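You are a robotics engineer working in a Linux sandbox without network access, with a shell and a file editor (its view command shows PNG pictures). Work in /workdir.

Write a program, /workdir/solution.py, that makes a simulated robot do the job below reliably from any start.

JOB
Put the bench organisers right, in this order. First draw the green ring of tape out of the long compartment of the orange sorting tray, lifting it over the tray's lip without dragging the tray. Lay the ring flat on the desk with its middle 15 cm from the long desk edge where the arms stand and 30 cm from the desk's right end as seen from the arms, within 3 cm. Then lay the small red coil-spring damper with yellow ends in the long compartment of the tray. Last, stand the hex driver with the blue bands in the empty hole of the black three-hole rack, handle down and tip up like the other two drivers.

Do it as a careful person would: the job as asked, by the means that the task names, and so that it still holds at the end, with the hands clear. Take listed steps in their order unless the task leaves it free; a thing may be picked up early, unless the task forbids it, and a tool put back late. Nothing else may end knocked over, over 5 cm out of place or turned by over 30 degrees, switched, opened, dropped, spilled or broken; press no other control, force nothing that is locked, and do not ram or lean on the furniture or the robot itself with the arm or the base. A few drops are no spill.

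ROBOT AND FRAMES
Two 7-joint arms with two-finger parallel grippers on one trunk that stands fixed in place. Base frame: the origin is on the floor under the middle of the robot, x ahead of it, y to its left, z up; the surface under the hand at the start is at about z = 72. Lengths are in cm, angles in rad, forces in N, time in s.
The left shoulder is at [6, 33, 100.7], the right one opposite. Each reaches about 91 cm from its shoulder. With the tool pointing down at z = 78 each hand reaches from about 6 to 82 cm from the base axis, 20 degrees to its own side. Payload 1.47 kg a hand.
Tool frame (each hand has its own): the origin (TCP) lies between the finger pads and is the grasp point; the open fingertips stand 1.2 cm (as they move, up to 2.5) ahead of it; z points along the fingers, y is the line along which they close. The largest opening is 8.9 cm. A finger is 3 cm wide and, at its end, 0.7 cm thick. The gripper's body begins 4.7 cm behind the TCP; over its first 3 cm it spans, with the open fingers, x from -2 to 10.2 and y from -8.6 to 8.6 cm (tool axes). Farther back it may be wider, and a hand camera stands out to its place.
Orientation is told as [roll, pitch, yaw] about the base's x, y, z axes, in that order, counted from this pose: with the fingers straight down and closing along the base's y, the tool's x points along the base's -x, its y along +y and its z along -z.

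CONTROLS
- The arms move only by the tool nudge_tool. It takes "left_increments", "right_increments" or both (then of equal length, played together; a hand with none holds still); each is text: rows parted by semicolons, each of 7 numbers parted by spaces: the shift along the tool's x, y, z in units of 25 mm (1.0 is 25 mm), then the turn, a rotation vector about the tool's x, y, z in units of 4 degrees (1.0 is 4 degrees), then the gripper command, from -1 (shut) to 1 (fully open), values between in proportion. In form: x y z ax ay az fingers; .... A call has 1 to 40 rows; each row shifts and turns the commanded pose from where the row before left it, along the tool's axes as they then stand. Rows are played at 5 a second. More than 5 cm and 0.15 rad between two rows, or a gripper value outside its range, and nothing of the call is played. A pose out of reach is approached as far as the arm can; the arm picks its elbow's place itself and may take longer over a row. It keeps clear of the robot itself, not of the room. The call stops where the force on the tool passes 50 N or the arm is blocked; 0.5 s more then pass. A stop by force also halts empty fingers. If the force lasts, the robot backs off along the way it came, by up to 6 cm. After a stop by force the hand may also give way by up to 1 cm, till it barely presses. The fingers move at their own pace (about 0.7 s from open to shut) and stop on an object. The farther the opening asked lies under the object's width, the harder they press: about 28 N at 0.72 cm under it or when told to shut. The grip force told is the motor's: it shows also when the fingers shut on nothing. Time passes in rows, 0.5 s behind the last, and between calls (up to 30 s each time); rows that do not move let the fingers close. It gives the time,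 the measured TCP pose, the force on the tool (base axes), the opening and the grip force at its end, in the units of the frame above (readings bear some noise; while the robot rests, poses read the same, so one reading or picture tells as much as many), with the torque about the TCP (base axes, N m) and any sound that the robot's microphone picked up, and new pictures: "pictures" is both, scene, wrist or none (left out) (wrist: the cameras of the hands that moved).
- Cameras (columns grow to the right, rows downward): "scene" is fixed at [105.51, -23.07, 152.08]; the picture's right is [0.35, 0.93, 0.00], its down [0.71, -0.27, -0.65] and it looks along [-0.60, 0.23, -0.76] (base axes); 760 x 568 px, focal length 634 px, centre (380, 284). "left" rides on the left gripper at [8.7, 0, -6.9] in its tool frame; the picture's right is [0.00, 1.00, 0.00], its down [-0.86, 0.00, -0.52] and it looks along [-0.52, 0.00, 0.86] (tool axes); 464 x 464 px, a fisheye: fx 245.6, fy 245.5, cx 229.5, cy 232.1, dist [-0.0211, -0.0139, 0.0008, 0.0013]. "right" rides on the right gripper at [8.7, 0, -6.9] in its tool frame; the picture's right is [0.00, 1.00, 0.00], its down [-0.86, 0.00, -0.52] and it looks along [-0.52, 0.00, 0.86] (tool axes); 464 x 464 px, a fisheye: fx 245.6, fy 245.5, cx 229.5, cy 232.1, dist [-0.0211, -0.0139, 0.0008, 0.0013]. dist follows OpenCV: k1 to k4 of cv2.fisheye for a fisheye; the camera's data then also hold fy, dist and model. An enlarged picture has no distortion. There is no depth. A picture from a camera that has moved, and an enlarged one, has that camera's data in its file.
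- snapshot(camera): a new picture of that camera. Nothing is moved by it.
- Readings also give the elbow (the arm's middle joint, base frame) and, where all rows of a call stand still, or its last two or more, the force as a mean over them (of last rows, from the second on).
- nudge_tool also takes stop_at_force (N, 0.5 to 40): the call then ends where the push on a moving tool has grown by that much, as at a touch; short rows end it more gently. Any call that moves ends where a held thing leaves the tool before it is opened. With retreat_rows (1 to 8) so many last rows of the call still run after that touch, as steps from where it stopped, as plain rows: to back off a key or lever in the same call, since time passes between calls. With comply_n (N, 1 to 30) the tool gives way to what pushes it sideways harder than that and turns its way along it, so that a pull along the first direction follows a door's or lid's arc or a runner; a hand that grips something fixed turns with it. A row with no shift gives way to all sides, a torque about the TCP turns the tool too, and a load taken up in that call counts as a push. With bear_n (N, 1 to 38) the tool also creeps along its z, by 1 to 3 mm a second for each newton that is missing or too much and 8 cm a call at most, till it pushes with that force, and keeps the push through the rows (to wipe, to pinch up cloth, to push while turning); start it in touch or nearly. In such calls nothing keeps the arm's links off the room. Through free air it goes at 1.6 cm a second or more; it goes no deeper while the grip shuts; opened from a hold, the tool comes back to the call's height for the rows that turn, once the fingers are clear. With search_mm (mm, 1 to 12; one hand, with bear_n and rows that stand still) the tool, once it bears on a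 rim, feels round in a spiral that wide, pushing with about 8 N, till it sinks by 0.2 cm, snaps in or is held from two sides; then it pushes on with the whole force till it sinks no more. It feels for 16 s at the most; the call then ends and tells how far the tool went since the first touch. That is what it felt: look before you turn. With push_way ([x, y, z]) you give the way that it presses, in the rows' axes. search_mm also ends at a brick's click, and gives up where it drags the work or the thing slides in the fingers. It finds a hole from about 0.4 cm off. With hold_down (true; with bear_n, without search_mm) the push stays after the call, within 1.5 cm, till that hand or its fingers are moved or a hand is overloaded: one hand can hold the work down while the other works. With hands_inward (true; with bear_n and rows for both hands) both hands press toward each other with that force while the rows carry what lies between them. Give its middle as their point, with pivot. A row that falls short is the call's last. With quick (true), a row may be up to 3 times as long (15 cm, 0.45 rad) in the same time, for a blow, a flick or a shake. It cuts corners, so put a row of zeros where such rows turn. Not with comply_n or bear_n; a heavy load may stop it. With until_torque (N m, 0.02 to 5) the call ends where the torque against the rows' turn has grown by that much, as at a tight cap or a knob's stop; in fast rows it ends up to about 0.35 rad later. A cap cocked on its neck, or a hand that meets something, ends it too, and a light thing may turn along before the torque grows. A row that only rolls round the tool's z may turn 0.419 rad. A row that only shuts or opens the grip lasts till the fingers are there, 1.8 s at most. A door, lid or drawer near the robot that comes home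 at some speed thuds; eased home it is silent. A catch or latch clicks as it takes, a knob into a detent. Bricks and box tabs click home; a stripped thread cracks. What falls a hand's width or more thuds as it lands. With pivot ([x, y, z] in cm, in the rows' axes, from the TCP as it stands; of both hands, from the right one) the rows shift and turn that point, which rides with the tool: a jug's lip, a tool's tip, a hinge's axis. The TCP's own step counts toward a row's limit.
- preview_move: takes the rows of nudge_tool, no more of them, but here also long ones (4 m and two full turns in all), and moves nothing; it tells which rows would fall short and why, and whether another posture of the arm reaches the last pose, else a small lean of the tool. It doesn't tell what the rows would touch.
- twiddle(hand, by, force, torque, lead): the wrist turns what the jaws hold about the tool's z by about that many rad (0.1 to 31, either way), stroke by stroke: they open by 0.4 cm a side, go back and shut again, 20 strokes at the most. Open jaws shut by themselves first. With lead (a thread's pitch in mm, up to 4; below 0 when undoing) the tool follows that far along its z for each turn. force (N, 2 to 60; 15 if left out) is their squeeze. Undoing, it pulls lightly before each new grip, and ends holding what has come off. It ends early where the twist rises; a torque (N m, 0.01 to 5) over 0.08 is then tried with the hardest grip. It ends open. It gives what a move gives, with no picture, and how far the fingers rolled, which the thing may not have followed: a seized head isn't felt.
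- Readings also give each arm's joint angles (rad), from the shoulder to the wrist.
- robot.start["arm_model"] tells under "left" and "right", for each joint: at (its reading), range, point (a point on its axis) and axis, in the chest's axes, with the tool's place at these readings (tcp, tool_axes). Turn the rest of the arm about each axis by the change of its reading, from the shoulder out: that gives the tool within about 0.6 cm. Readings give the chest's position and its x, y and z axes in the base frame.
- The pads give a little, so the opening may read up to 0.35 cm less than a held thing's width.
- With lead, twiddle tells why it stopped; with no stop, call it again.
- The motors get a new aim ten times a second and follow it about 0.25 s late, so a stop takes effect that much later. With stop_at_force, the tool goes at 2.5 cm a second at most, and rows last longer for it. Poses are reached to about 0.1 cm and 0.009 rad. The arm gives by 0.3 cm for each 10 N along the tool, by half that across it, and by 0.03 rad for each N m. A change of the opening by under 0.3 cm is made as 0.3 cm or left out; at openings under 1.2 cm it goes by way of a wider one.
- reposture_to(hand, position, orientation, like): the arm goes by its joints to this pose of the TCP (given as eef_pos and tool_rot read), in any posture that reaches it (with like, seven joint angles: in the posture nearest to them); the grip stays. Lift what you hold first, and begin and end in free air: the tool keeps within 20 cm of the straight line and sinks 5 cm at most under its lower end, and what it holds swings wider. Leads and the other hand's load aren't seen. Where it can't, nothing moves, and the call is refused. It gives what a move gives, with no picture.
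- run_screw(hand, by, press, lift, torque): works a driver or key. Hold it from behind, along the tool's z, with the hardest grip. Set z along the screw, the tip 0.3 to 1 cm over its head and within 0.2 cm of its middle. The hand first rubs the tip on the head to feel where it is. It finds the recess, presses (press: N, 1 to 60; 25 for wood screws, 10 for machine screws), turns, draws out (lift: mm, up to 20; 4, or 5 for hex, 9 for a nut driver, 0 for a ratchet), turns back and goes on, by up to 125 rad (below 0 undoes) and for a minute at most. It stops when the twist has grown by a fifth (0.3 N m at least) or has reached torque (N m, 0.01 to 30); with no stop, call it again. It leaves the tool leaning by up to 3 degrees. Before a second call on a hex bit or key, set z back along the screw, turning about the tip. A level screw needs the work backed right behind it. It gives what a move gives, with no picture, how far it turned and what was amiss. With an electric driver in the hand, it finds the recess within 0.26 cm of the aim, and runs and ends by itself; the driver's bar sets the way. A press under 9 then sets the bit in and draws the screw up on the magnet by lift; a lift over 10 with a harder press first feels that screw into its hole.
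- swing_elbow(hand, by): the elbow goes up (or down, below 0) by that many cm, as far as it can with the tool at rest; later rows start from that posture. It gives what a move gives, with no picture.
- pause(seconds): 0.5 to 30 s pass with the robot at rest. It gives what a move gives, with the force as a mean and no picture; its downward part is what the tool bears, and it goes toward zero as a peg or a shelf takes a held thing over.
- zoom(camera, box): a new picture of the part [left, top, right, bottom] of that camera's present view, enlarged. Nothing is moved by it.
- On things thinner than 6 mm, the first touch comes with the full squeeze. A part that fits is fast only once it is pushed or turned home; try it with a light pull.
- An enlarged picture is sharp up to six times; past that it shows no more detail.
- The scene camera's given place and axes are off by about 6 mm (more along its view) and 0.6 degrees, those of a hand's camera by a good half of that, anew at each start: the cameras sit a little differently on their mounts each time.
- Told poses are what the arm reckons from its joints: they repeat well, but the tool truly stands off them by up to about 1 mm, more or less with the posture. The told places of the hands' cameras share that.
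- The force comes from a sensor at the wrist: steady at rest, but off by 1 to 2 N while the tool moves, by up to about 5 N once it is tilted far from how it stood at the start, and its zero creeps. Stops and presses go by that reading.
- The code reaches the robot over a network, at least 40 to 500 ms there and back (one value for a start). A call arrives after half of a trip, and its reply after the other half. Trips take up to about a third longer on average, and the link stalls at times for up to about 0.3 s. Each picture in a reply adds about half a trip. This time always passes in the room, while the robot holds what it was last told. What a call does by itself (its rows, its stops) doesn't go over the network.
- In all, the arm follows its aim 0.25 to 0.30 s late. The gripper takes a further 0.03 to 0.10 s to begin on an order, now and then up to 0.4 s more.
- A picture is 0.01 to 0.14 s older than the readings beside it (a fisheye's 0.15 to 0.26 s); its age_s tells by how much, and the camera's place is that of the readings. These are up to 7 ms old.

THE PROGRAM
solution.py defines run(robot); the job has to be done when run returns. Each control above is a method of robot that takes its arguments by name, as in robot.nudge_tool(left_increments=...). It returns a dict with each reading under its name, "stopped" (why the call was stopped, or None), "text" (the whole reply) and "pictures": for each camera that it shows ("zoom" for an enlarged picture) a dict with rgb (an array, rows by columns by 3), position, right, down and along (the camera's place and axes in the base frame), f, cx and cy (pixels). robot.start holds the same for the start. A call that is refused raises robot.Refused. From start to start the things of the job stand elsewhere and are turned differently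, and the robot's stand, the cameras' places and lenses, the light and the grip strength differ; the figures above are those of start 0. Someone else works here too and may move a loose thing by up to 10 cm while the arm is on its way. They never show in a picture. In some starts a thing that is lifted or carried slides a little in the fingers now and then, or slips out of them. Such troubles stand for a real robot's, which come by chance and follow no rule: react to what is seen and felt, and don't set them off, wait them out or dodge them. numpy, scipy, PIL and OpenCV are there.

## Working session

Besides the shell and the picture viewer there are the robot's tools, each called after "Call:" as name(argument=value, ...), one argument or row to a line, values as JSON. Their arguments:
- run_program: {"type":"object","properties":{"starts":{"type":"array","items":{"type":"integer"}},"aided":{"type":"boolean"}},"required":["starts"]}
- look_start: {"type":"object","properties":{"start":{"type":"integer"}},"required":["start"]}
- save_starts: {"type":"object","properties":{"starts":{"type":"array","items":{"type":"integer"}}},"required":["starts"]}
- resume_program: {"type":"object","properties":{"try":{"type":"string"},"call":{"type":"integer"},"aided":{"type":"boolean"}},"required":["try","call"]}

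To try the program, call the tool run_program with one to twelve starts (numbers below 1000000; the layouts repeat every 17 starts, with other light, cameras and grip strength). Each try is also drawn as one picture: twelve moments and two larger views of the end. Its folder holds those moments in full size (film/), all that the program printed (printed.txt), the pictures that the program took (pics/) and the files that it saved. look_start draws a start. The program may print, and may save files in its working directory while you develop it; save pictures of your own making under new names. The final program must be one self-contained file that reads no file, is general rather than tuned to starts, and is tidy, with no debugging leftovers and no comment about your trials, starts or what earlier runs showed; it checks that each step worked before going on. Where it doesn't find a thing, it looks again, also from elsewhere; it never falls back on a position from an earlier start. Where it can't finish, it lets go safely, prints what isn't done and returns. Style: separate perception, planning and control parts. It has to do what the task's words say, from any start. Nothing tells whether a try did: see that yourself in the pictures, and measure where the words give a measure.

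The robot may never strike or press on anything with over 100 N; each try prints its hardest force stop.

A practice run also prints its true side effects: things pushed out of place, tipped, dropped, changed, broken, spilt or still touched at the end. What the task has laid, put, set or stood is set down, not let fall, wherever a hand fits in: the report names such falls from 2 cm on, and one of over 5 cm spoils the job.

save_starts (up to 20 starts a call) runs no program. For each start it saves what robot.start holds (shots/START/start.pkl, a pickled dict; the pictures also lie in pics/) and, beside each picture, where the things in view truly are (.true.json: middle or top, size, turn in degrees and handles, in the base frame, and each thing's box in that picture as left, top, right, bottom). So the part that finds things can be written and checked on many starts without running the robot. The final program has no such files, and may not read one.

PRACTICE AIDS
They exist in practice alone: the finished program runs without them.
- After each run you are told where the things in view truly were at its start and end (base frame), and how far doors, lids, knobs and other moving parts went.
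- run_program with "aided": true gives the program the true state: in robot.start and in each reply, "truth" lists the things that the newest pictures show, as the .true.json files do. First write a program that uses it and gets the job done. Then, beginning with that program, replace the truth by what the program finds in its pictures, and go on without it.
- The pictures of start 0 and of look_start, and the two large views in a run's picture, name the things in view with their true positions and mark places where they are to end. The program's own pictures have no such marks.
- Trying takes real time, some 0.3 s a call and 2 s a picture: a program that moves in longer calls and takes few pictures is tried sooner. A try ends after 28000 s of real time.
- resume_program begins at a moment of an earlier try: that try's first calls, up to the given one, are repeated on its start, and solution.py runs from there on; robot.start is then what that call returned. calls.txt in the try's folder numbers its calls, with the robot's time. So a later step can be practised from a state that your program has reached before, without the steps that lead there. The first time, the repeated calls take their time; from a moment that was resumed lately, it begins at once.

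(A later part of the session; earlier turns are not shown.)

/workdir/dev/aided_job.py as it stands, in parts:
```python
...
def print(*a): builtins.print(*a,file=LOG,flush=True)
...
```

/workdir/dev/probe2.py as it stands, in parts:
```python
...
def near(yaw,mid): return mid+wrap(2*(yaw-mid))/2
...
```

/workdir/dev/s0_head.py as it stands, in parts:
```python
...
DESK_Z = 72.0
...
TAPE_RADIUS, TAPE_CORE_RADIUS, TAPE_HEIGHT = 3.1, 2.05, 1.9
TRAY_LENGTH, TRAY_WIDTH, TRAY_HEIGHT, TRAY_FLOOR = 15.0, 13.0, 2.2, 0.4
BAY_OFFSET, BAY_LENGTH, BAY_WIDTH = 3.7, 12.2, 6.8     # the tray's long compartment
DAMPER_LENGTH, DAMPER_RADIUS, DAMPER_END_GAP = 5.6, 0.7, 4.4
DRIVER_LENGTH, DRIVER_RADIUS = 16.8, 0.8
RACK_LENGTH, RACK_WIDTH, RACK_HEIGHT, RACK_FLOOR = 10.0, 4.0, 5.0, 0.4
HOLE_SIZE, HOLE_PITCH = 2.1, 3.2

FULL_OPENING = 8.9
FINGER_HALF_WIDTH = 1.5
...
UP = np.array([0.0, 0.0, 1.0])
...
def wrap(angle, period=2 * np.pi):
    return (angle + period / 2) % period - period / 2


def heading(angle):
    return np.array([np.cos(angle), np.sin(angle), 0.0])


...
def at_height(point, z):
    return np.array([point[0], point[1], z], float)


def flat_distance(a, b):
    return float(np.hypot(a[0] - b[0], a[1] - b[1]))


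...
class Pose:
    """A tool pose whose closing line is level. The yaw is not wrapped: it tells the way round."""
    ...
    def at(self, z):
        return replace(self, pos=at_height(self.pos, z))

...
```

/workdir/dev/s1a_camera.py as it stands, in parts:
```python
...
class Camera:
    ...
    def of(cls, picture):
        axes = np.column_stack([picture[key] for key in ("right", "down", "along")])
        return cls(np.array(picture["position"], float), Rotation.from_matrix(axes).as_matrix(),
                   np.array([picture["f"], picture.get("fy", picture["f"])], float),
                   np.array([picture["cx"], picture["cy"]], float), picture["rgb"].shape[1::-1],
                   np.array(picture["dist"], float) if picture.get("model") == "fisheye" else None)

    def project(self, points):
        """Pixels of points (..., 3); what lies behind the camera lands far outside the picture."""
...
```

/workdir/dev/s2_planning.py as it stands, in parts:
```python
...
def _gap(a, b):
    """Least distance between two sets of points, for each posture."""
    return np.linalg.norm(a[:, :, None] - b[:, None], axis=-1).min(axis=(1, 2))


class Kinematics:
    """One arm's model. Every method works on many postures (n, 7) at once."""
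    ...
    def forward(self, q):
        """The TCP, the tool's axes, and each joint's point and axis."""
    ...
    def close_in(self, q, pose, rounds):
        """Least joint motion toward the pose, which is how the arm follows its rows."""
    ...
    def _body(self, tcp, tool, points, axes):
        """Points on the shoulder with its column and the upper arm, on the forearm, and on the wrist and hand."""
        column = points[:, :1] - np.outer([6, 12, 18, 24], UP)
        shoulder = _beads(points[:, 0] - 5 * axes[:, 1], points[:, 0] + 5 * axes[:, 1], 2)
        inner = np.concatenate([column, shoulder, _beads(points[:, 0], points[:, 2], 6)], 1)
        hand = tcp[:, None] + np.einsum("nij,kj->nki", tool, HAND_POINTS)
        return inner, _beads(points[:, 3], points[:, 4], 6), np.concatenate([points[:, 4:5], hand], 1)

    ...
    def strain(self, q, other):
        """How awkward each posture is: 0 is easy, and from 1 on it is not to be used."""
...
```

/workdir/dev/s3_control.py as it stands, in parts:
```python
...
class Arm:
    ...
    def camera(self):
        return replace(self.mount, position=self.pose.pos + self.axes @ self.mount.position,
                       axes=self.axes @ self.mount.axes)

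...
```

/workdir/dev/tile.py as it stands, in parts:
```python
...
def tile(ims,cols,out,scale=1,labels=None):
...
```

```bash
cd /workdir && cat > /tmp/k2.py <<'E'
import pickle,numpy as np
exec(open('dev/s0_head.py').read()+open('dev/s1a_camera.py').read()+open('dev/s2_planning.py').read())
s=pickle.load(open('shots/0/start.pkl','rb'))
m=Kinematics(s['arm_model']['right'],np.array(s['chest position']),s['chest axes'])
np.set_printoptions(precision=1,suppress=True,linewidth=200)
far=np.array([[[0,500,0.]]])
for r in ['010_start0','010_start17']:
  for k,t in enumerate(pickle.load(open(f'runs/{r}/d.pkl','rb'))):
    dev=[];st=[];gp=[]
    for (j0,*_),(j,pos,yaw,pitch,e) in zip(t,t[1:]):
        q,_=m.close_in(j0[None],Pose(pos,yaw,pitch),5); dev.append(np.abs(q[0]-j).max()); st.append(m.strain(j[None],far)[0])
        i,f,o=m._body(*m.forward(j[None])); gp.append(_gap(o,i)[0])
    dev=np.array(dev); n=np.argmax(dev>0.04) if dev.max()>0.04 else len(dev)-1
    j=t[n+1][0]; tcp,tool,p,a=m.forward(j[None]); sh=p[0,0]; F=np.array([np.cross(a[0,1],UP),a[0,1],UP])
    if dev.max()>0.04 or t[-1][4] or min(gp)<14: print(k,'dev%.2f'%dev.max(),'ERR' if t[-1][4] else '   ','st%.2f gap%.1f'%(st[n],gp[n]),j,'wr',F@(p[0,4]-sh),'fl',F@(p[0,6]-sh),'ax6',F@a[0,5],'wrb',p[0,4])
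E
python3 /tmp/k2.py
```

```text
0 dev0.04     st1.07 gap12.2 [ 1.  -0.2 -0.2  3.   2.2 -0.3  1.7] wr [18.3 -4.2  0. ] fl [ 13.9 -11.1  -9.1] ax6 [ 0.6 -0.7  0.3] wrb [ 19.9 -20.4 100.7]
2 dev0.01     st0.81 gap13.4 [ 1.8 -1.1 -1.4  3.  -1.7  1.2 -1.4] wr [  4.1 -17.7   0.6] fl [ 11.  -20.6  -9.2] ax6 [ 0.   1.  -0.3] wrb [ 22.  -24.4 101.4]
3 dev0.02     st0.88 gap13.7 [ 0.2 -0.5 -0.9  3.  -0.8  0.5 -0.1] wr [ 10.8 -13.3   1. ] fl [ 18.3 -14.7  -8.7] ax6 [ 0.2  1.  -0. ] wrb [ 19.3 -43.9 101.7]
4 dev0.07     st0.48 gap16.4 [ 1.5 -1.  -1.1  2.5  2.1 -1.2  1. ] wr [  3.  -27.8  16.7] fl [ -3.6 -26.7   6.3] ax6 [-0.5 -0.8  0.2] wrb [ 33.9 -31.3 117.4]
6 dev0.02     st0.81 gap14.4 [ 1.1 -0.3 -0.9  3.  -1.3  0.3 -1.7] wr [ 11.8 -13.3  -0.1] fl [ 20.  -12.4  -9.3] ax6 [-0.4  0.9 -0.2] wrb [ 23.3 -29.  100.6]
8 dev0.04 ERR st0.86 gap15.2 [-0.4 -1.4  1.   2.9  1.   1.3  2.9] wr [ 4.6 16.2 10.1] fl [14.2 18.3  2.5] ax6 [-0.2  1.   0.1] wrb [ 16.9 -20.1 110.8]
11 dev0.09     st0.47 gap21.1 [ 1.6  0.5 -1.9  2.2 -2.6 -1.1  2.4] wr [ -2.3 -35.8  17.9] fl [  1.6 -29.3   8.2] ax6 [-0.9  0.5  0. ] wrb [ 41.9 -32.5 118.6]
12 dev0.12     st0.63 gap19.6 [ 1.9  0.2 -2.5  2.4 -2.7 -0.8 -0.9] wr [-24.7 -21.   16.9] fl [-18.5 -20.7   6.3] ax6 [-0.4  0.9 -0.2] wrb [ 33.4 -50.4 117.6]
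13 dev0.01     st0.62 gap14.2 [ 2.5 -0.5 -1.5  2.8  2.2 -0.6  0.7] wr [  0.8 -25.3   0.9] fl [ -5.1 -20.4  -8.8] ax6 [-0.6 -0.8  0. ] wrb [ 20.  -11.9 101.6]
14 dev0.01     st0.76 gap13.6 [ 1.6 -1.2 -1.5  3.  -1.7  1.2 -1.6] wr [  3.6 -18.1   0.1] fl [ 11.1 -21.2  -9.2] ax6 [ 0.1  1.  -0.3] wrb [ 24.  -29.1 100.8]
16 dev0.11     st0.91 gap18.0 [-1.3 -0.2  1.3  2.6 -2.7 -0.4 -0.4] wr [ 8.3 27.8  5.1] fl [ 4.2 24.7 -6.1] ax6 [ 0.8 -0.6 -0.1] wrb [ 35.1 -32.7 105.8]
17 dev0.01     st0.34 gap15.5 [-2.1 -0.6  1.5  2.8 -2.1 -0.7  1.8] wr [ 2.3 23.6  0.9] fl [-4.4 19.8 -8.8] ax6 [ 0.5 -0.9  0. ] wrb [ 25.4 -46.6 101.6]
18 dev0.05     st0.52 gap17.9 [ 2.4 -0.7 -1.1  2.4  2.2 -1.3  1.8] wr [  6.4 -29.2  17.6] fl [ -1.7 -26.9   8.6] ax6 [-0.5 -0.8  0.2] wrb [ 22.   -7.7 118.3]
20 dev0.02     st0.79 gap13.6 [ 1.  -1.6 -1.6  3.  -1.9  1.4 -2.3] wr [  3.4 -18.2  -1.2] fl [ 12.2 -21.3  -9.3] ax6 [ 0.2  1.  -0.2] wrb [ 23.1 -39.9  99.5]
21 dev0.09     st0.57 gap22.0 [ 2.3 -0.4 -1.3  2.2  2.7 -1.1 -2. ] wr [  2.  -36.6  18. ] fl [ -1.5 -29.8   8.3] ax6 [-0.9 -0.5  0. ] wrb [ 32.4  -7.6 118.7]
1 dev0.20     st0.64 gap16.2 [-1.2  0.4  1.9  2.2  2.7 -1.1  0.4] wr [-4.9 35.6 18. ] fl [-1.1 29.1  8.3] ax6 [0.9 0.5 0. ] wrb [ 37.2 -15.1 118.7]
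2 dev0.05     st0.96 gap16.2 [-1.1 -0.1  2.1  2.7  2.6 -0.3  1.5] wr [-14.7  22.5   0.2] fl [-6.8 21.4 -9.2] ax6 [0.4 0.9 0.3] wrb [ 20.1 -10.1 100.9]
3 dev0.21     st0.50 gap15.5 [-1.8  1.   1.9  2.9 -1.1  1.  -0.3] wr [-6.1 18.7  4.1] fl [-13.5  20.4  -5.6] ax6 [-0.2 -1.  -0. ] wrb [ 25.5 -30.7 104.8]
4 dev0.13     st0.53 gap14.6 [-1.9  0.6  2.   2.9  2.  -0.6  1.1] wr [-9.  19.7  4.1] fl [-2.4 21.5 -6.2] ax6 [0.1 1.  0.2] wrb [ 27.6 -31.5 104.8]
6 dev0.26     st0.48 gap15.5 [-1.4  0.8  1.9  2.9 -1.4  0.9 -1.4] wr [-6.  19.2  2.1] fl [-13.   22.   -7.6] ax6 [-0.  -1.  -0.3] wrb [ 23.4 -23.1 102.9]
8 dev0.08     st0.95 gap15.0 [-1.7  0.1  2.5  2.9  2.1 -0.3  1.8] wr [-17.7  12.7  -0.5] fl [-10.9  17.9  -9.3] ax6 [-0.4  0.9  0.3] wrb [ 20.5 -16.7 100.2]
9 dev0.06     st0.66 gap21.8 [-1.7 -0.9  1.2  2.3 -2.3 -1.4  2.2] wr [-2.6 34.6 18. ] fl [-7.6 28.9  8.3] ax6 [ 0.7 -0.7  0. ] wrb [ 40.6 -34.9 118.7]
10 dev0.20     st0.64 gap22.5 [-1.6  0.2  2.5  2.3  2.7 -0.8  1.2] wr [-27.4  20.1  16.3] fl [-20.3  20.1   6.3] ax6 [0.3 0.9 0.2] wrb [ 25.9  -5.5 117.1]
12 dev0.04     st0.67 gap16.8 [ 1.  -0.4 -0.2  2.6  2.8 -0.8  1. ] wr [25.7 -7.4 15.2] fl [19.6 -9.7  4.8] ax6 [-0.  -1.   0.2] wrb [ 26.4 -15.7 115.9]
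16 dev0.01     st0.88 gap13.0 [ 1.9 -0.8 -1.3  3.  -1.5  0.9 -1.2] wr [  6.  -16.5   0.9] fl [ 12.7 -18.6  -9.2] ax6 [-0.   1.  -0.2] wrb [ 19.3 -21.5 101.6]
18 dev0.02 ERR st0.89 gap15.9 [-0.4 -1.4  1.   2.9  1.1  1.3  2.9] wr [ 4.2 17.   9.7] fl [13.7 19.2  2.2] ax6 [-0.2  1.   0.1] wrb [ 16.7 -19.1 110.4]
```

```bash
cd /workdir
cat > dev/data.py <<'E'
import pickle,glob,json,numpy as np,os
NAMES={'tape':'insulating tape','damper':'spare damper','driver':'blue banded hex driver','hole':'left rack hole','bay':'comp','desk':'desk front'}
def norm(T):
    o={}
    for k,n in NAMES.items():
        if n in T:
            t=T[n]; o[k]=(np.array(t.get('centre',t.get('top')),float),np.radians(t['yaw']),t.get('tilt',0))
    return o
def load(pats=('006_*','009_*'),starts=True):
    if starts:
        for k in range(17):
            s=pickle.load(open(f'/workdir/shots/{k}/start.pkl','rb')); T={}
            for c in s['pictures']:
                for t in json.load(open(f'/workdir/shots/{k}/pics/000_{c}.true.json')):
                    T['comp' if t['name']=='sorting tray' and 'top' in t else t['name']]=t
            for c,p in s['pictures'].items(): yield dict(id=f's{k}:{c}',run=f's{k}',cam=c,pic=p,truth=norm(T),tag='start')
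    for pat in pats:
        for d in sorted(glob.glob('/workdir/runs/'+pat)):
            if not os.path.exists(d+'/shots.pkl'): continue
            r=os.path.basename(d).replace('_start','.')
            for i,s in enumerate(pickle.load(open(d+'/shots.pkl','rb'))):
                yield dict(s,id=f'{r}:{i}',run=r,truth=norm(s['truth']),tag=s['tag'] or 'start')
E
cat > /tmp/c.py <<'E'
import sys; sys.path.insert(0,'dev')
from data import *; from tile import tile
exec(open('dev/s0_head.py').read()+open('dev/s1a_camera.py').read())
ims=[];lab=[]
for s in load(starts=False):
    if s['tag']=='survey' and s['cam']=='right' :
        cam=Camera.of(s['pic']); X,Y=np.meshgrid(np.arange(85,5,-.25),np.arange(25,-65,-.25),indexing='ij')
        px=cam.project(np.dstack([X,Y,X*0+72])).astype(np.float32)
        o=cv2.remap(s['pic']['rgb'],px[...,0],px[...,1],cv2.INTER_LINEAR); ims.append((255*(o[...,::-1]/255.)**.7).astype(np.uint8)); lab.append(s['id'])
tile(ims,4,'view/a.jpg',1,lab)
E
python3 /tmp/c.py
```

```text
(no output)
```

View /workdir/view/a.jpg

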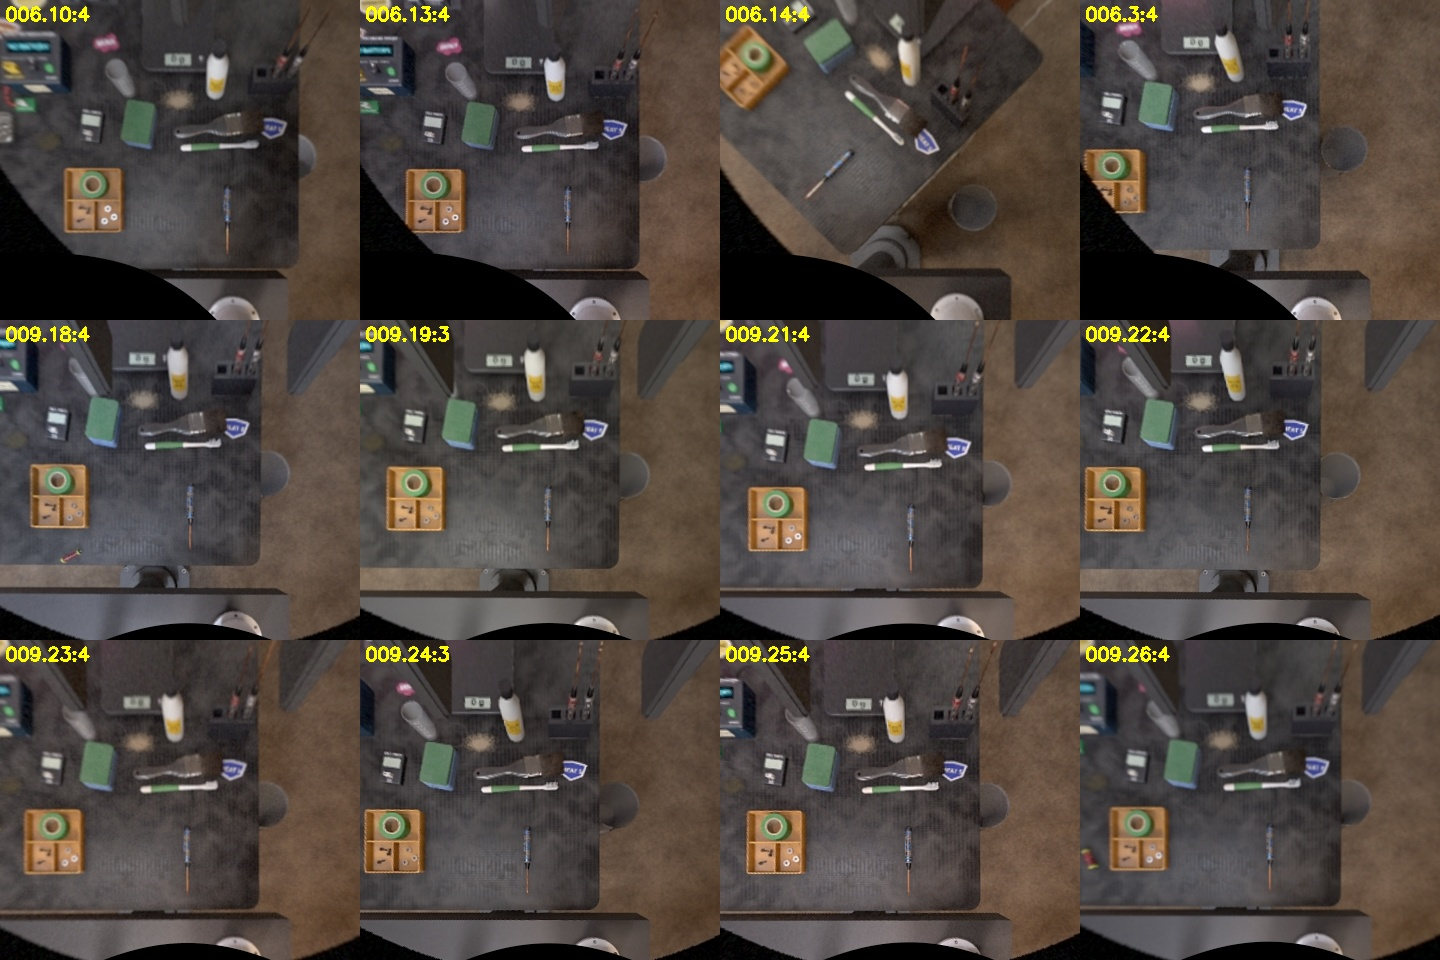

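```bash
cd /workdir && cat > /tmp/c.py <<'E'
import sys; sys.path.insert(0,'dev')
from data import *; from tile import tile
exec(open('dev/s0_head.py').read()+open('dev/s1a_camera.py').read())
ims=[];lab=[]
for s in load(starts=False):
    if s['tag'] in('rack','check left rack hole') and s['cam']=='zoom' :
        h,y,_=s['truth']['hole']; y+=np.pi/2
        cam=Camera.of(s['pic']); U,V=np.meshgrid(np.arange(4.5,-4.5,-.06),np.arange(4,-11,-.06),indexing='ij')
        px=cam.project(at_height(h,77)+U[...,None]*heading(y)+V[...,None]*heading(y+np.pi/2)).astype(np.float32)
        o=cv2.remap(s['pic']['rgb'],px[...,0],px[...,1],cv2.INTER_LINEAR); ims.append((255*(o[...,::-1]/255.)**.7).astype(np.uint8)); lab.append(s['id'])
tile(ims,6,'view/a.jpg',1,lab)
E
python3 /tmp/c.py
```

```text
(no output)
```

View /workdir/view/a.jpg

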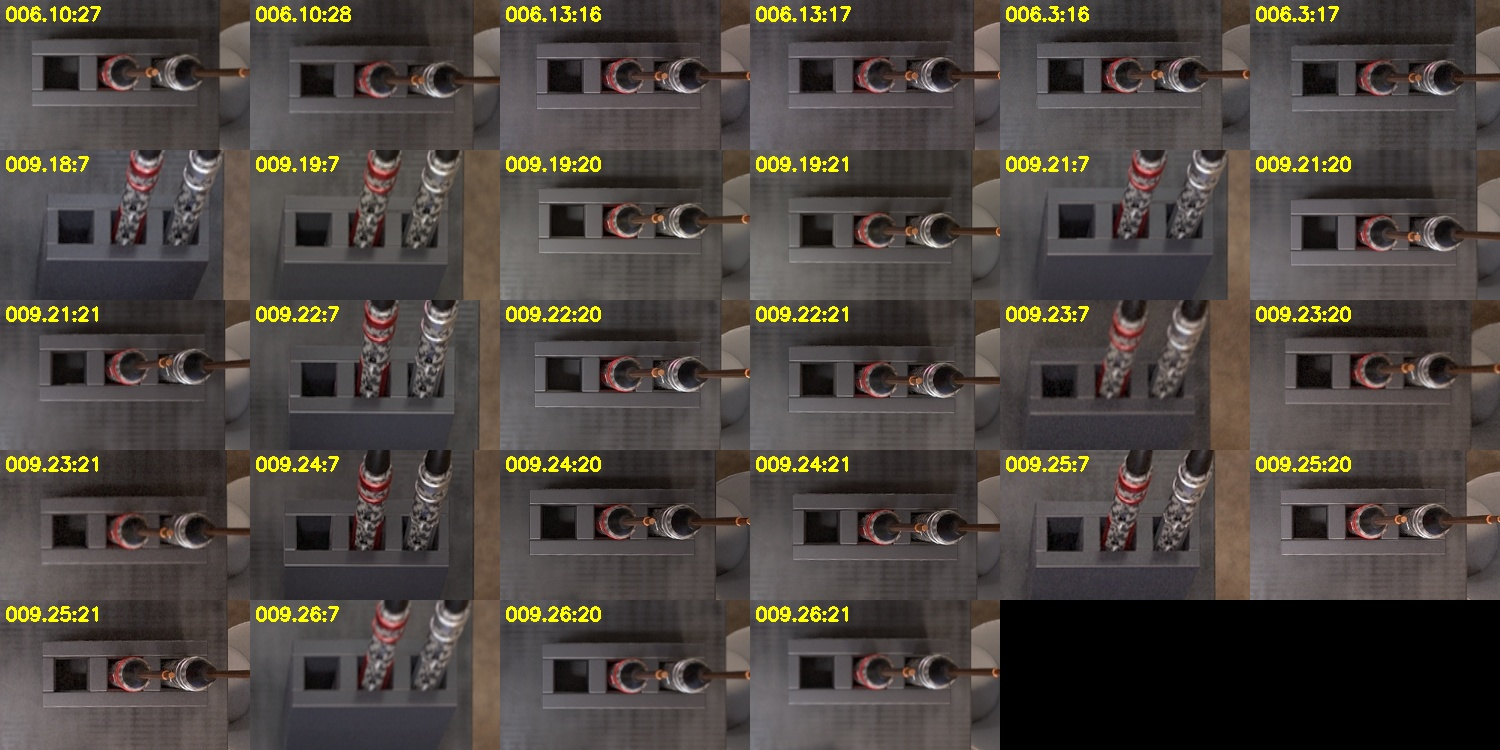

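```bash
cd /workdir && cat > /tmp/c.py <<'E'
import sys; sys.path.insert(0,'dev')
from data import *; from tile import tile
exec(open('dev/s0_head.py').read()+open('dev/s1a_camera.py').read())
def ortho(s,c,y,z,a,b,r=.025):
    cam=Camera.of(s['pic']); V,U=np.meshgrid(np.arange(b,-b,-r),np.arange(-a,a,r),indexing='ij')
    px=cam.project(at_height(c,z)+U[...,None]*heading(y)+V[...,None]*heading(y+np.pi/2)).astype(np.float32)
    o=cv2.remap(s['pic']['rgb'],px[...,0],px[...,1],cv2.INTER_CUBIC); o=(255*(o[...,::-1]/255.)**.7).astype(np.uint8).copy()
    for k in range(-int(a),int(a)+1): cv2.line(o,(int((k+a)/r),0),(int((k+a)/r),16 if k%5==0 else 7),(0,255,255),1)
    for k in range(-int(b),int(b)+1): cv2.line(o,(0,int((k+b)/r)),(16 if k%5==0 else 7,int((k+b)/r)),(0,255,255),1)
    return o
A=[];B=[];C=[]
for s in load(pats=('009_start2[245]',),starts=False):
    if s['tag']=='driver high' and len(A)<2: c,y,_=s['truth']['driver']; A.append(ortho(s,c,y+np.pi/2,72.9,9.5,1.5))
    if s['tag']=='spare damper high': c,y,_=s['truth']['damper']; B.append(ortho(s,c,y,72.8,4,1.5))
    if s['tag']=='insulating tape high' and len(C)<1: c,y,_=s['truth']['bay']; C.append(ortho(s,c-[3.7,0,0],0,74.2,8.5,7.5))
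    if s['tag']=='spare damper done' and len(C)<2: c,y,_=s['truth']['bay']; C.append(ortho(s,c-[3.7,0,0],0,74.2,8.5,7.5))
o=np.zeros((840,1360,3),np.uint8); o[:600]=np.hstack(C); 
for k,a in enumerate(A): o[600+120*k:720+120*k,:760]=a
for k,a in enumerate(B[:2]): o[600+120*k:720+120*k,800:1120]=a
cv2.imwrite('view/a.jpg',o)
E
python3 /tmp/c.py
```

```text
(no output)
```

View /workdir/view/a.jpg

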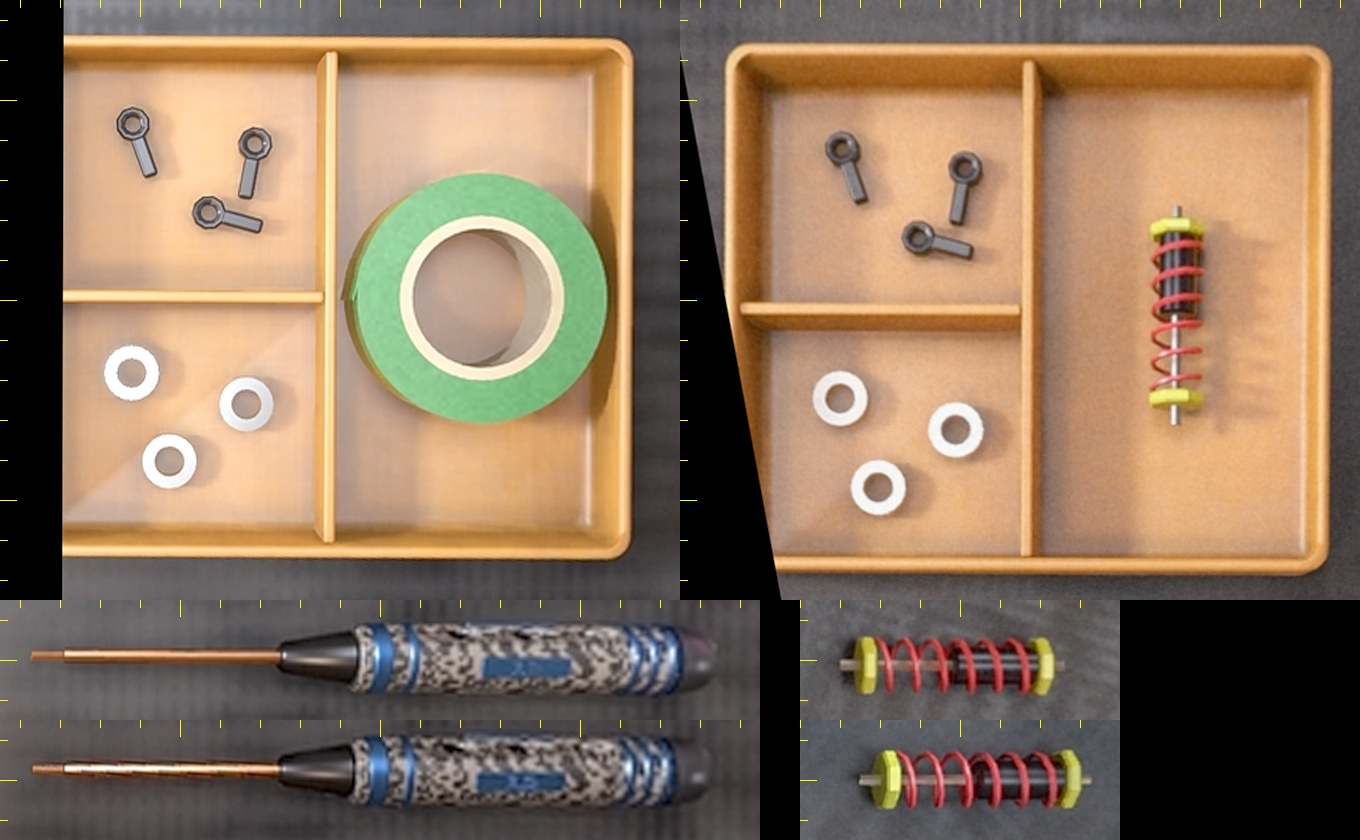

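```bash
cd /workdir
cat > dev/s1b_things.py <<'E'
HUES = {"red": (355, 24), "orange": (28, 22), "yellow": (60, 22), "green": (128, 45), "blue": (212, 32)}


def ramp(value, low, high):
    return np.clip((value - low) / (high - low), 0.0, 1.0)


class View:
    """A picture as layers: one for each colour (0 to 1), and "light", the log of the brightness."""

    def __init__(self, picture):
        self.camera = Camera.of(picture)
        rgb = cv2.GaussianBlur(picture["rgb"].astype(np.float32), (0, 0), 0.7)
        top = rgb.max(axis=2)
        greyish = rgb[(top - rgb.min(axis=2) < 0.3 * top) & (top > 20) & (top < 220)]
        if len(greyish) > 1000:
            rgb /= np.median(greyish / greyish.mean(axis=1, keepdims=True), axis=0)
        hue, saturation, value = cv2.split(cv2.cvtColor(rgb, cv2.COLOR_RGB2HSV))
        strength = ramp(saturation * value / (value + 15), 0.08, 0.45)
        self.layers = {name: strength * ramp(np.abs(wrap(hue - middle, 360)), spread, spread / 2)
                       for name, (middle, spread) in HUES.items()}
        self.layers["light"] = np.log(rgb.mean(axis=2) + 8)

    def sample(self, layer, points):
        """The layer's values at points (rows, columns, 3)."""
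        pixels = self.camera.project(points).astype(np.float32)
        border = cv2.BORDER_REPLICATE if layer == "light" else cv2.BORDER_CONSTANT
        return np.concatenate([cv2.remap(self.layers[layer], part, None, cv2.INTER_LINEAR, borderMode=border)
                               for part in np.split(pixels, range(30000, len(pixels), 30000))])

    def spots(self, layer, area, count):
        """The points of a level grid where the layer peaks, those that stand out most first."""
        plan = cv2.GaussianBlur(self.sample(layer, area), (0, 0), 1.0)
        peak = (plan > 0.05) & (plan >= cv2.dilate(plan, np.ones((7, 7))))
        relief = plan - cv2.GaussianBlur(plan, (0, 0), 5.0)
        return area[peak][np.argsort(-relief[peak])[:count]]


def lattice(xs, ys, z=0.0):
    """Points (len(xs), len(ys), 3) on a level grid."""
    return np.stack(np.meshgrid(np.array(xs, float), np.array(ys, float), [z], indexing="ij"), axis=-1)[:, :, 0]


# ======================================================================================
# Perception: finding the things
# ======================================================================================

@dataclass(frozen=True, eq=False)
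class Sighting:
    pos: np.ndarray
    yaw: float
    score: float


class Guesses:
    """Many guesses (x, y, yaw) at a thing's place, for reading a view at the thing's own points."""

    def __init__(self, view, places, z):
        self.view = view
        self.origin = np.c_[places[:, :2], np.full(len(places), z)][:, None]
        self.ahead = np.c_[np.cos(places[:, 2]), np.sin(places[:, 2]), np.zeros(len(places))][:, None]
        self.left = np.cross(UP, self.ahead)

    def read(self, layer, points, radius=0.0):
        """Values (guess, point). With a radius, the points lie on the seen side of a lying cylinder."""
        along, across, up = np.reshape(points, (-1, 3)).T[..., None]
        world = self.origin + along * self.ahead + across * self.left + up * UP
        if radius:
            toward = self.view.camera.position - self.origin
            toward -= self.ahead * np.sum(toward * self.ahead, axis=-1, keepdims=True)
            world += radius * toward / np.linalg.norm(toward, axis=-1, keepdims=True)
        return self.view.sample(layer, world)

    def mean(self, layer, points, radius=0.0):
        return self.read(layer, points, radius).mean(axis=1)


def all_of(*cues):
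    """High only where every cue is."""
    return np.prod(np.clip(cues, 0.0, None), axis=0) ** (1 / len(cues))


def circle(radius, count=20):
    return radius * np.array([heading(angle) for angle in np.arange(count) * 2 * np.pi / count])


def sides(length, width, count):
    """Points (4, count, 3) along the sides of a rectangle, short of its corners."""
    run = np.linspace(-0.38, 0.38, count)
    return np.array([lattice([sign * length / 2], run * width)[0] for sign in (1, -1)]
                    + [lattice(run * length, [sign * width / 2])[:, 0] for sign in (1, -1)])


def match_tape(at):
    """A green ring round a core that is not green."""
    ring = at.read("green", circle(TAPE_CORE_RADIUS + 0.15)) + at.read("green", circle(TAPE_RADIUS - 0.3))
    quarters = (ring / 2 - at.read("green", circle(TAPE_CORE_RADIUS - 0.15))).reshape(len(ring), 4, -1).mean(axis=2)
    return all_of(*quarters.T) - at.mean("green", circle(1.0, 6))


def match_tray(at):
    """Orange up to the outline of a box, and not beyond it."""
    def orange(margin):
        rim = sides(TRAY_LENGTH + 2 * margin, TRAY_WIDTH + 2 * margin, 6)
        return np.minimum(at.read("orange", rim), at.read("orange", rim - TRAY_HEIGHT * UP))
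    step = (orange(-0.2) + orange(-0.8) - orange(0.2) - orange(0.8)) / 2
    return np.clip(step.reshape(len(step), 4, -1).mean(axis=2), 0.0, None).mean(axis=1)


def match_damper(at):
    """Two yellow ends with a red coil between them."""
    across = [-0.45, 0.0, 0.45]
    ends = [at.mean("yellow", lattice([sign * DAMPER_END], across), 0.4)
            - at.mean("yellow", lattice([sign * DAMPER_END], [-1.0, 1.0]), 0.4)
            - at.mean("yellow", lattice([sign * (DAMPER_END - 1.1), sign * (DAMPER_END + 1.1)], [0.0]), 0.4)
            for sign in (1, -1)]
    coil = np.linspace(-1.6, 1.6, 12)
    red = at.mean("red", lattice(coil, across), 0.4) - at.mean("red", lattice(coil[::2], [-1.1, 1.1]), 0.4)
    return all_of(*ends, 2 * red)


def match_driver(at):
    """Blue bands at both ends of a handle, and a thin copper shaft ahead of it."""
    bands = [at.mean("blue", lattice(np.add(middle, [-spread, 0, spread]), [-0.5, 0.0, 0.5]), 0.6)
             - at.mean("blue", lattice([middle], [-1.2, 1.2]), 0.6)
             - at.mean("blue", lattice([middle - 1.4, middle + 1.4], [0.0]), 0.6) / 2
             for middle, spread in ((DRIVER_TOP_BAND, 0.15), (DRIVER_END_BANDS, 0.45))]
    shaft = [at.mean("orange", lattice(run, [-0.06, 0.06])) - at.mean("orange", lattice(run, [-0.5, 0.5]))
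             for run in np.linspace(DRIVER_SHAFT + 0.3, DRIVER_LENGTH / 2 - 0.3, 8).reshape(2, -1)]
    return all_of(*bands, *shaft)


def match_hole(at):
    """A dark square in a lighter frame, in line with the red-banded driver that stands in the rack."""
    step = sum(sign * at.read("light", sides(size, size, 4))
               for sign, size in ((1, HOLE_SIZE + 0.2), (1, HOLE_SIZE + 0.7), (-1, HOLE_SIZE - 0.2), (-1, HOLE_SIZE - 0.9)))
    square = all_of(*np.clip(step / 2, -0.2, 0.6).reshape(len(step), 4, -1).mean(axis=2).T)
    red = np.max([at.mean("red", circle(0.6, 8) + [pitches * HOLE_PITCH, 0.0, STANDING_BAND])
                  - at.mean("red", circle(1.6, 8) + [pitches * HOLE_PITCH, 0.0, STANDING_BAND])
                  for pitches in (1, 2)], axis=0)
    colours = sum(at.mean(layer, sides(3.0, 3.0, 2)) for layer in HUES)
    return 2 * square * ramp(red, 0.0, 0.15) * ramp(colours, 0.5, 0.15)


@dataclass(frozen=True)
class Kind:
    """How a thing is recognised."""
    name: str
    match: object       # scores guesses at its place
    z: float            # height of its origin
    radius: float       # of a ball that holds it
    colour: str         # the colour that gives it away
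    marks: tuple        # where it has that colour: distances along its axis, and their height over the origin
    turns: int          # directions to try
    sure: float         # the score that a close view of it reaches


TAPE = Kind("green tape ring", match_tape, DESK_Z + TAPE_HEIGHT + TRAY_FLOOR / 2, 6.0, "green", ((2.55,), 0.0), 36, 0.4)
TRAY = Kind("orange tray", match_tray, DESK_Z + TRAY_HEIGHT, 13.0, "orange", ((0.0, 2.0, 4.0, 6.0), 0.0), 36, 0.4)
DAMPER = Kind("red damper", match_damper, DESK_Z + DAMPER_RADIUS, 6.0, "yellow", ((DAMPER_END,), 0.3), 36, 0.3)
DRIVER = Kind("blue-banded driver", match_driver, DESK_Z + DRIVER_RADIUS, 11.0, "blue",
              ((DRIVER_TOP_BAND, DRIVER_END_BANDS), 0.6), 120, 0.25)
HOLE = Kind("rack's empty hole", match_hole, DESK_Z + RACK_HEIGHT, 8.0, "red",
            ((HOLE_PITCH, 2 * HOLE_PITCH), STANDING_BAND), 72, 0.3)


def climb(score, start, steps, rounds):
    """The best point near the start, by grids of five steps a side that shrink round the best so far."""
    offsets = np.stack(np.meshgrid(*[np.arange(-2, 3)] * len(start)), axis=-1).reshape(-1, len(start))
    offsets = offsets[np.argsort(np.abs(offsets).sum(axis=1))] * steps
    for k in range(rounds):
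        points = start + offsets * 0.6 ** k
        scores = score(points)
        start = points[np.argmax(scores)]
    return start, float(scores.max())


def find(view, kind, near, reach):
    """Places within reach of a point where the view shows something like the thing, the likeliest first."""
    span = np.arange(-reach - kind.radius, reach + kind.radius, 0.25)
    spots = view.spots(kind.colour, lattice(near[0] + span, near[1] + span, kind.z + kind.marks[1]), 50)
    places = np.array([(*(spot - mark * heading(yaw))[:2], yaw) for spot in spots for mark in kind.marks[0]
                       for yaw in np.arange(kind.turns) * 2 * np.pi / kind.turns]).reshape(-1, 3)
    places = places[np.linalg.norm(places[:, :2] - near[:2], axis=1) < reach]

    def score(guesses):
        return kind.match(Guesses(view, guesses, kind.z))

    if len(places):
        places = places[np.argsort(-score(places))]
    sightings = []
    while len(places) and len(sightings) < 6:
        best, value = climb(score, places[0], np.array([0.25, 0.25, 3.0 / kind.turns]), 6)
        sightings.append(Sighting(at_height(best, kind.z), wrap(best[2]), value))
        places = places[np.linalg.norm(places[:, :2] - places[0, :2], axis=1) > 1.5]
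    return sorted((seen for seen in sightings if seen.score > 0), key=lambda seen: -seen.score)


E
python3 - <<'E'
p='dev/s0_head.py'; s=open(p).read()
s=s.replace("BAY_OFFSET, BAY_LENGTH, BAY_WIDTH = 3.7, 12.2, 6.8 ","BAY_OFFSET, BAY_LENGTH, BAY_WIDTH = 3.7, 12.4, 7.0 ")
s=s.replace("DAMPER_LENGTH, DAMPER_RADIUS, DAMPER_END_GAP = 5.6, 0.7, 4.4","DAMPER_RADIUS, DAMPER_END = 0.7, 2.2                   # its yellow ends, from its middle")
s=s.replace("DRIVER_LENGTH, DRIVER_RADIUS = 16.8, 0.8\n","DRIVER_LENGTH, DRIVER_RADIUS = 16.8, 0.8\nDRIVER_SHAFT, DRIVER_TOP_BAND, DRIVER_END_BANDS = 2.3, -0.25, -7.0      # from its middle toward its tip\n")
s=s.replace("HOLE_SIZE, HOLE_PITCH = 2.1, 3.2\n","HOLE_SIZE, HOLE_PITCH = 2.1, 3.2\nSTANDING_BAND = RACK_FLOOR + DRIVER_LENGTH / 2 + DRIVER_TOP_BAND - RACK_HEIGHT      # over the rack's top\n")
open(p,'w').write(s)
E
cat > dev/t_find.py <<'E'
import sys,time,collections; sys.path.insert(0,'/workdir/dev')
from data import *
exec(''.join(open(f'/workdir/dev/{n}.py').read() for n in ['s0_head','s1a_camera','s1b_things']))
K={'tape':TAPE,'tray':TRAY,'damper':DAMPER,'driver':DRIVER,'hole':HOLE}
name=sys.argv[1]; kind=K[name]; pats=sys.argv[2].split(',') if len(sys.argv)>2 else ('006_*','009_*')
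R=collections.defaultdict(list)
for s in load(pats,starts=len(sys.argv)<=2):
    T=s['truth']; tag=s['tag']
    if any(k in tag for k in ['grasp','carried','mid','over','setback']): continue
    key='bay' if name=='tray' else name
    if key not in T: continue
    c,y,_=T[key]; y+=np.pi/2 if name in('tray','driver') else 0
    if name=='tray': c=c-3.7*heading(y)
    if name=='driver': y+=np.pi
    if c[2]>75: continue
    cam=Camera.of(s['pic']); px=cam.project(at_height(c,kind.z)); m=30
    vis=bool(np.all(px>m) and np.all(px<np.array(cam.size)-m))
    if cam.fisheye is not None: vis&=px[1]<340 and np.hypot(*(px-232))<225
    if not vis and name=='tray': continue
    own={'tape':'tape','tray':'tape','damper':'damper','driver':'driver','hole':'rack'}[name] in tag or (name=='tray' and ('comp' in tag or 'damper done' in tag))
    t=time.process_time(); v=View(s['pic'])
    f=find(v,kind,c+[2,-2,0],10) if name=='tray' else find(v,kind,np.array([50.,0,0]),65); t=time.process_time()-t
    good=[x for x in f if flat_distance(x.pos,c)<2.5]; bad=[x for x in f if flat_distance(x.pos,c)>4]
    g=good[0] if good else None; per={'tape':1e-6,'tray':np.pi,'damper':np.pi}.get(name,2*np.pi)
    grp=(s['cam'] if s['cam'] in('scene','zoom') else 'wrist')+' '+(tag.split()[0] if tag.startswith('check') and own else tag.split()[-1] if own or tag in('start','survey') else 'other')
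    R[grp].append((s['id'],vis,g.score if g else 0,flat_distance(g.pos,c) if g else np.nan,abs(np.degrees(wrap(g.yaw-y,per))) if g else np.nan,bad[0].score if bad else 0,np.round(bad[0].pos[:2]) if bad else None,t))
for g,L in sorted(R.items()):
    V=[x for x in L if x[1]]; w=max(L,key=lambda x:x[5]); line=f'{g:14s} n{len(V):3d}'
    if V:
        sc=np.array([x[2] for x in V]); line+=' score '+' '.join('%.2f'%v for v in np.percentile(sc,[0,10,50,100]))+' err %.2f %.2f yaw %.1f %.1f'%(np.nanmedian([x[3] for x in V]),np.nanmax([x[3] for x in V]),np.nanmedian([x[4] for x in V]),np.nanmax([x[4] for x in V]))+f' beaten {sum(x[5]>=x[2] for x in V)} worst {min(V,key=lambda x:x[2])[0]}'
    print(line,'| false %.2f'%w[5],w[0],w[6],'t%.1f'%max(x[7] for x in L))
E
(python3 -W ignore dev/t_find.py tape; python3 -W ignore dev/t_find.py damper) > /tmp/o1 2>&1 & (python3 -W ignore dev/t_find.py driver; python3 -W ignore dev/t_find.py tray ) > /tmp/o2 2>&1; wait; cat /tmp/o1 /tmp/o2
```

```text
Traceback (most recent call last):
  File "/workdir/dev/t_find.py", line 7, in <module>
    for s in load(pats,starts=len(sys.argv)<=2):
             ~~~~^^^^^^^^^^^^^^^^^^^^^^^^^^^^^^
  File "/workdir/dev/data.py", line 15, in load
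    T['comp' if t['name']=='sorting tray' and 'top' in t else t['name']]=t
                ~^^^^^^^^
TypeError: string indices must be integers, not 'str'
Traceback (most recent call last):
  File "/workdir/dev/t_find.py", line 7, in <module>
    for s in load(pats,starts=len(sys.argv)<=2):
             ~~~~^^^^^^^^^^^^^^^^^^^^^^^^^^^^^^
  File "/workdir/dev/data.py", line 15, in load
    T['comp' if t['name']=='sorting tray' and 'top' in t else t['name']]=t
                ~^^^^^^^^
TypeError: string indices must be integers, not 'str'
Traceback (most recent call last):
  File "/workdir/dev/t_find.py", line 7, in <module>
    for s in load(pats,starts=len(sys.argv)<=2):
             ~~~~^^^^^^^^^^^^^^^^^^^^^^^^^^^^^^
  File "/workdir/dev/data.py", line 15, in load
    T['comp' if t['name']=='sorting tray' and 'top' in t else t['name']]=t
                ~^^^^^^^^
TypeError: string indices must be integers, not 'str'
Traceback (most recent call last):
  File "/workdir/dev/t_find.py", line 7, in <module>
    for s in load(pats,starts=len(sys.argv)<=2):
             ~~~~^^^^^^^^^^^^^^^^^^^^^^^^^^^^^^
  File "/workdir/dev/data.py", line 15, in load
    T['comp' if t['name']=='sorting tray' and 'top' in t else t['name']]=t
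                ~^^^^^^^^
TypeError: string indices must be integers, not 'str'
```

```bash
cd /workdir && python3 -c "
import json;d=json.load(open('shots/0/pics/000_left.true.json'));print({k:str(v)[:60] for k,v in d.items()})" && sed -i "s#true.json')):#true.json'))['things']:#" dev/data.py
(python3 -W ignore dev/t_find.py tape; python3 -W ignore dev/t_find.py damper) > /tmp/o1 2>&1 & (python3 -W ignore dev/t_find.py driver; python3 -W ignore dev/t_find.py tray ) > /tmp/o2 2>&1; wait; cat /tmp/o1 /tmp/o2
```

```text
{'time_s': '0.0', 'things': "[{'name': 'insulating tape', 'centre': [43.7, 5.0, 73.3], 's"}
scene start    n 29 score 0.00 0.00 0.46 0.87 err 0.87 2.50 yaw 0.0 0.0 beaten 4 worst s1:scene | false 0.13 s1:scene [65. 24.] t0.2
scene survey   n 12 score 0.00 0.00 0.47 0.55 err 0.60 1.52 yaw 0.0 0.0 beaten 3 worst 006.14:5 | false 0.10 009.22:9 [67. 27.] t0.2
wrist low      n 11 score 0.60 0.86 0.91 0.94 err 0.31 0.56 yaw 0.0 0.0 beaten 0 worst 006.14:7 | false 0.07 006.13:7 [50. -5.] t0.1
wrist other    n 10 score 0.77 0.78 0.83 0.89 err 0.59 0.76 yaw 0.0 0.0 beaten 0 worst 009.23:23 | false 0.03 009.24:16 [59. 30.] t0.2
wrist start    n 37 score 0.30 0.49 0.62 0.75 err 0.41 0.86 yaw 0.0 0.0 beaten 0 worst s14:right | false 0.12 009.21:1 [62. 22.] t0.1
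wrist survey   n 22 score 0.43 0.53 0.59 0.70 err 0.46 1.07 yaw 0.0 0.0 beaten 0 worst 006.14:3 | false 0.03 006.13:3 [65. 60.] t0.2
zoom done      n 11 score 0.67 0.79 0.83 0.95 err 0.37 0.52 yaw 0.0 0.0 beaten 0 worst 006.14:10 | false 0.00 006.10:10 None t0.1
zoom high      n 11 score 0.68 0.83 0.86 0.95 err 0.33 0.58 yaw 0.0 0.0 beaten 0 worst 006.14:6 | false 0.00 006.10:6 None t0.1
zoom other     n 17 score 0.74 0.75 0.86 0.95 err 0.39 0.65 yaw 0.0 0.0 beaten 0 worst 009.21:22 | false 0.00 006.10:11 None t0.1
scene start    n 29 score 0.00 0.00 0.83 1.08 err 1.03 1.96 yaw 1.8 51.9 beaten 5 worst s13:scene | false 0.15 s3:scene [46. 16.] t0.2
scene survey   n 12 score 0.00 0.06 0.85 0.99 err 0.59 1.97 yaw 2.2 5.0 beaten 2 worst 006.14:5 | false 0.13 006.3:5 [46. 16.] t0.2
wrist low      n 13 score 1.19 1.20 1.21 1.24 err 0.39 0.61 yaw 0.5 1.5 beaten 0 worst 009.24:16 | false 0.13 009.22:16 [49. 50.] t0.2
wrist other    n  6 score 0.69 0.87 1.08 1.23 err 0.50 1.05 yaw 1.2 4.1 beaten 0 worst 006.14:7 | false 0.11 009.25:23 [ 54. -30.] t0.2
wrist start    n 19 score 0.00 0.28 1.02 1.17 err 0.43 1.46 yaw 0.8 1.5 beaten 2 worst s14:left | false 0.17 009.21:1 [39. 11.] t0.2
wrist survey   n 15 score 0.27 0.48 0.93 1.04 err 0.53 1.60 yaw 0.8 22.3 beaten 0 worst 006.14:3 | false 0.10 009.22:3 [86. 49.] t0.2
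zoom check     n  8 score 1.07 1.10 1.15 1.21 err 0.36 0.84 yaw 1.2 2.4 beaten 0 worst 009.24:5 | false 0.08 009.18:5 [23. 11.] t0.1
zoom done      n  9 score 0.94 0.95 0.97 1.02 err 0.31 0.58 yaw 2.7 4.0 beaten 0 worst 009.19:19 | false 0.03 009.25:19 [40. 16.] t0.1
zoom high      n 13 score 1.08 1.12 1.16 1.19 err 0.49 0.65 yaw 1.0 3.9 beaten 0 worst 009.26:15 | false 0.00 006.10:11 None t0.1
zoom other     n  0 | false 0.12 009.25:10 [33. 15.] t0.1
scene start    n 29 score 0.00 0.00 0.43 0.61 err 0.94 2.20 yaw 1.4 2.9 beaten 6 worst s2:scene | false 0.45 s14:scene [44.  1.] t0.3
scene survey   n 12 score 0.00 0.00 0.40 0.51 err 0.79 2.11 yaw 1.6 2.5 beaten 3 worst 006.14:5 | false 0.44 006.14:5 [44.  1.] t0.3
wrist done     n  0 | false 0.07 009.24:31 [ 78. -37.] t0.3
wrist low      n 10 score 0.86 0.88 0.89 0.92 err 0.36 0.57 yaw 0.2 0.4 beaten 0 worst 009.26:23 | false 0.09 006.10:30 [ 36. -25.] t0.3
wrist other    n  0 | false 0.29 006.10:7 [47. -8.] t0.3
wrist start    n 19 score 0.33 0.48 0.62 0.78 err 0.43 0.91 yaw 0.3 3.0 beaten 0 worst s3:left | false 0.16 s13:left [74. 21.] t0.3
wrist survey   n 17 score 0.19 0.32 0.54 0.66 err 0.47 1.31 yaw 0.9 4.4 beaten 0 worst 006.14:4 | false 0.12 006.3:3 [79. 31.] t0.3
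zoom check     n  8 score 0.78 0.80 0.86 0.94 err 0.53 0.65 yaw 0.2 0.3 beaten 0 worst 009.18:6 | false 0.03 009.25:6 [22. -9.] t0.2
zoom high      n 10 score 0.42 0.53 0.81 0.89 err 0.39 0.77 yaw 0.1 1.6 beaten 0 worst 009.23:22 | false 0.09 009.22:22 [ 23. -16.] t0.2
zoom other     n  0 | false 0.15 009.21:8 [46.  3.] t0.2
scene start    n 29 score 0.34 0.51 0.65 0.80 err 0.84 2.48 yaw 0.4 1.8 beaten 0 worst s14:scene | false 0.36 s4:scene [40. 10.] t0.3
scene survey   n 12 score 0.00 0.42 0.66 0.82 err 0.70 2.48 yaw 0.6 88.6 beaten 1 worst 009.26:9 | false 0.37 009.18:9 [45. 11.] t0.3
wrist low      n 11 score 0.54 0.65 0.72 0.84 err 0.33 1.03 yaw 0.2 0.7 beaten 0 worst 006.14:7 | false 0.39 009.25:11 [31. 10.] t0.4
wrist other    n  6 score 0.40 0.43 0.59 0.74 err 0.54 2.07 yaw 7.3 90.0 beaten 0 worst 009.26:16 | false 0.45 009.22:16 [40. 20.] t0.3
wrist start    n 31 score 0.48 0.51 0.66 0.87 err 0.43 1.41 yaw 0.4 1.1 beaten 0 worst s10:right | false 0.34 009.26:2 [28. 10.] t0.4
wrist survey   n 21 score 0.52 0.56 0.63 0.71 err 0.57 0.95 yaw 0.3 1.0 beaten 0 worst 006.10:3 | false 0.32 009.19:4 [36. 10.] t0.4
zoom check     n  8 score 0.65 0.66 0.88 0.90 err 0.48 0.63 yaw 0.0 0.2 beaten 0 worst 009.24:8 | false 0.33 009.26:8 [35. 15.] t0.3
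zoom done      n  9 score 0.70 0.80 0.86 0.91 err 0.40 0.66 yaw 0.2 1.0 beaten 0 worst 009.24:19 | false 0.42 009.21:19 [30. 10.] t0.3
zoom high      n 11 score 0.69 0.72 0.77 0.88 err 0.58 0.75 yaw 0.0 0.6 beaten 0 worst 009.25:10 | false 0.38 009.21:10 [39. 10.] t0.3
```

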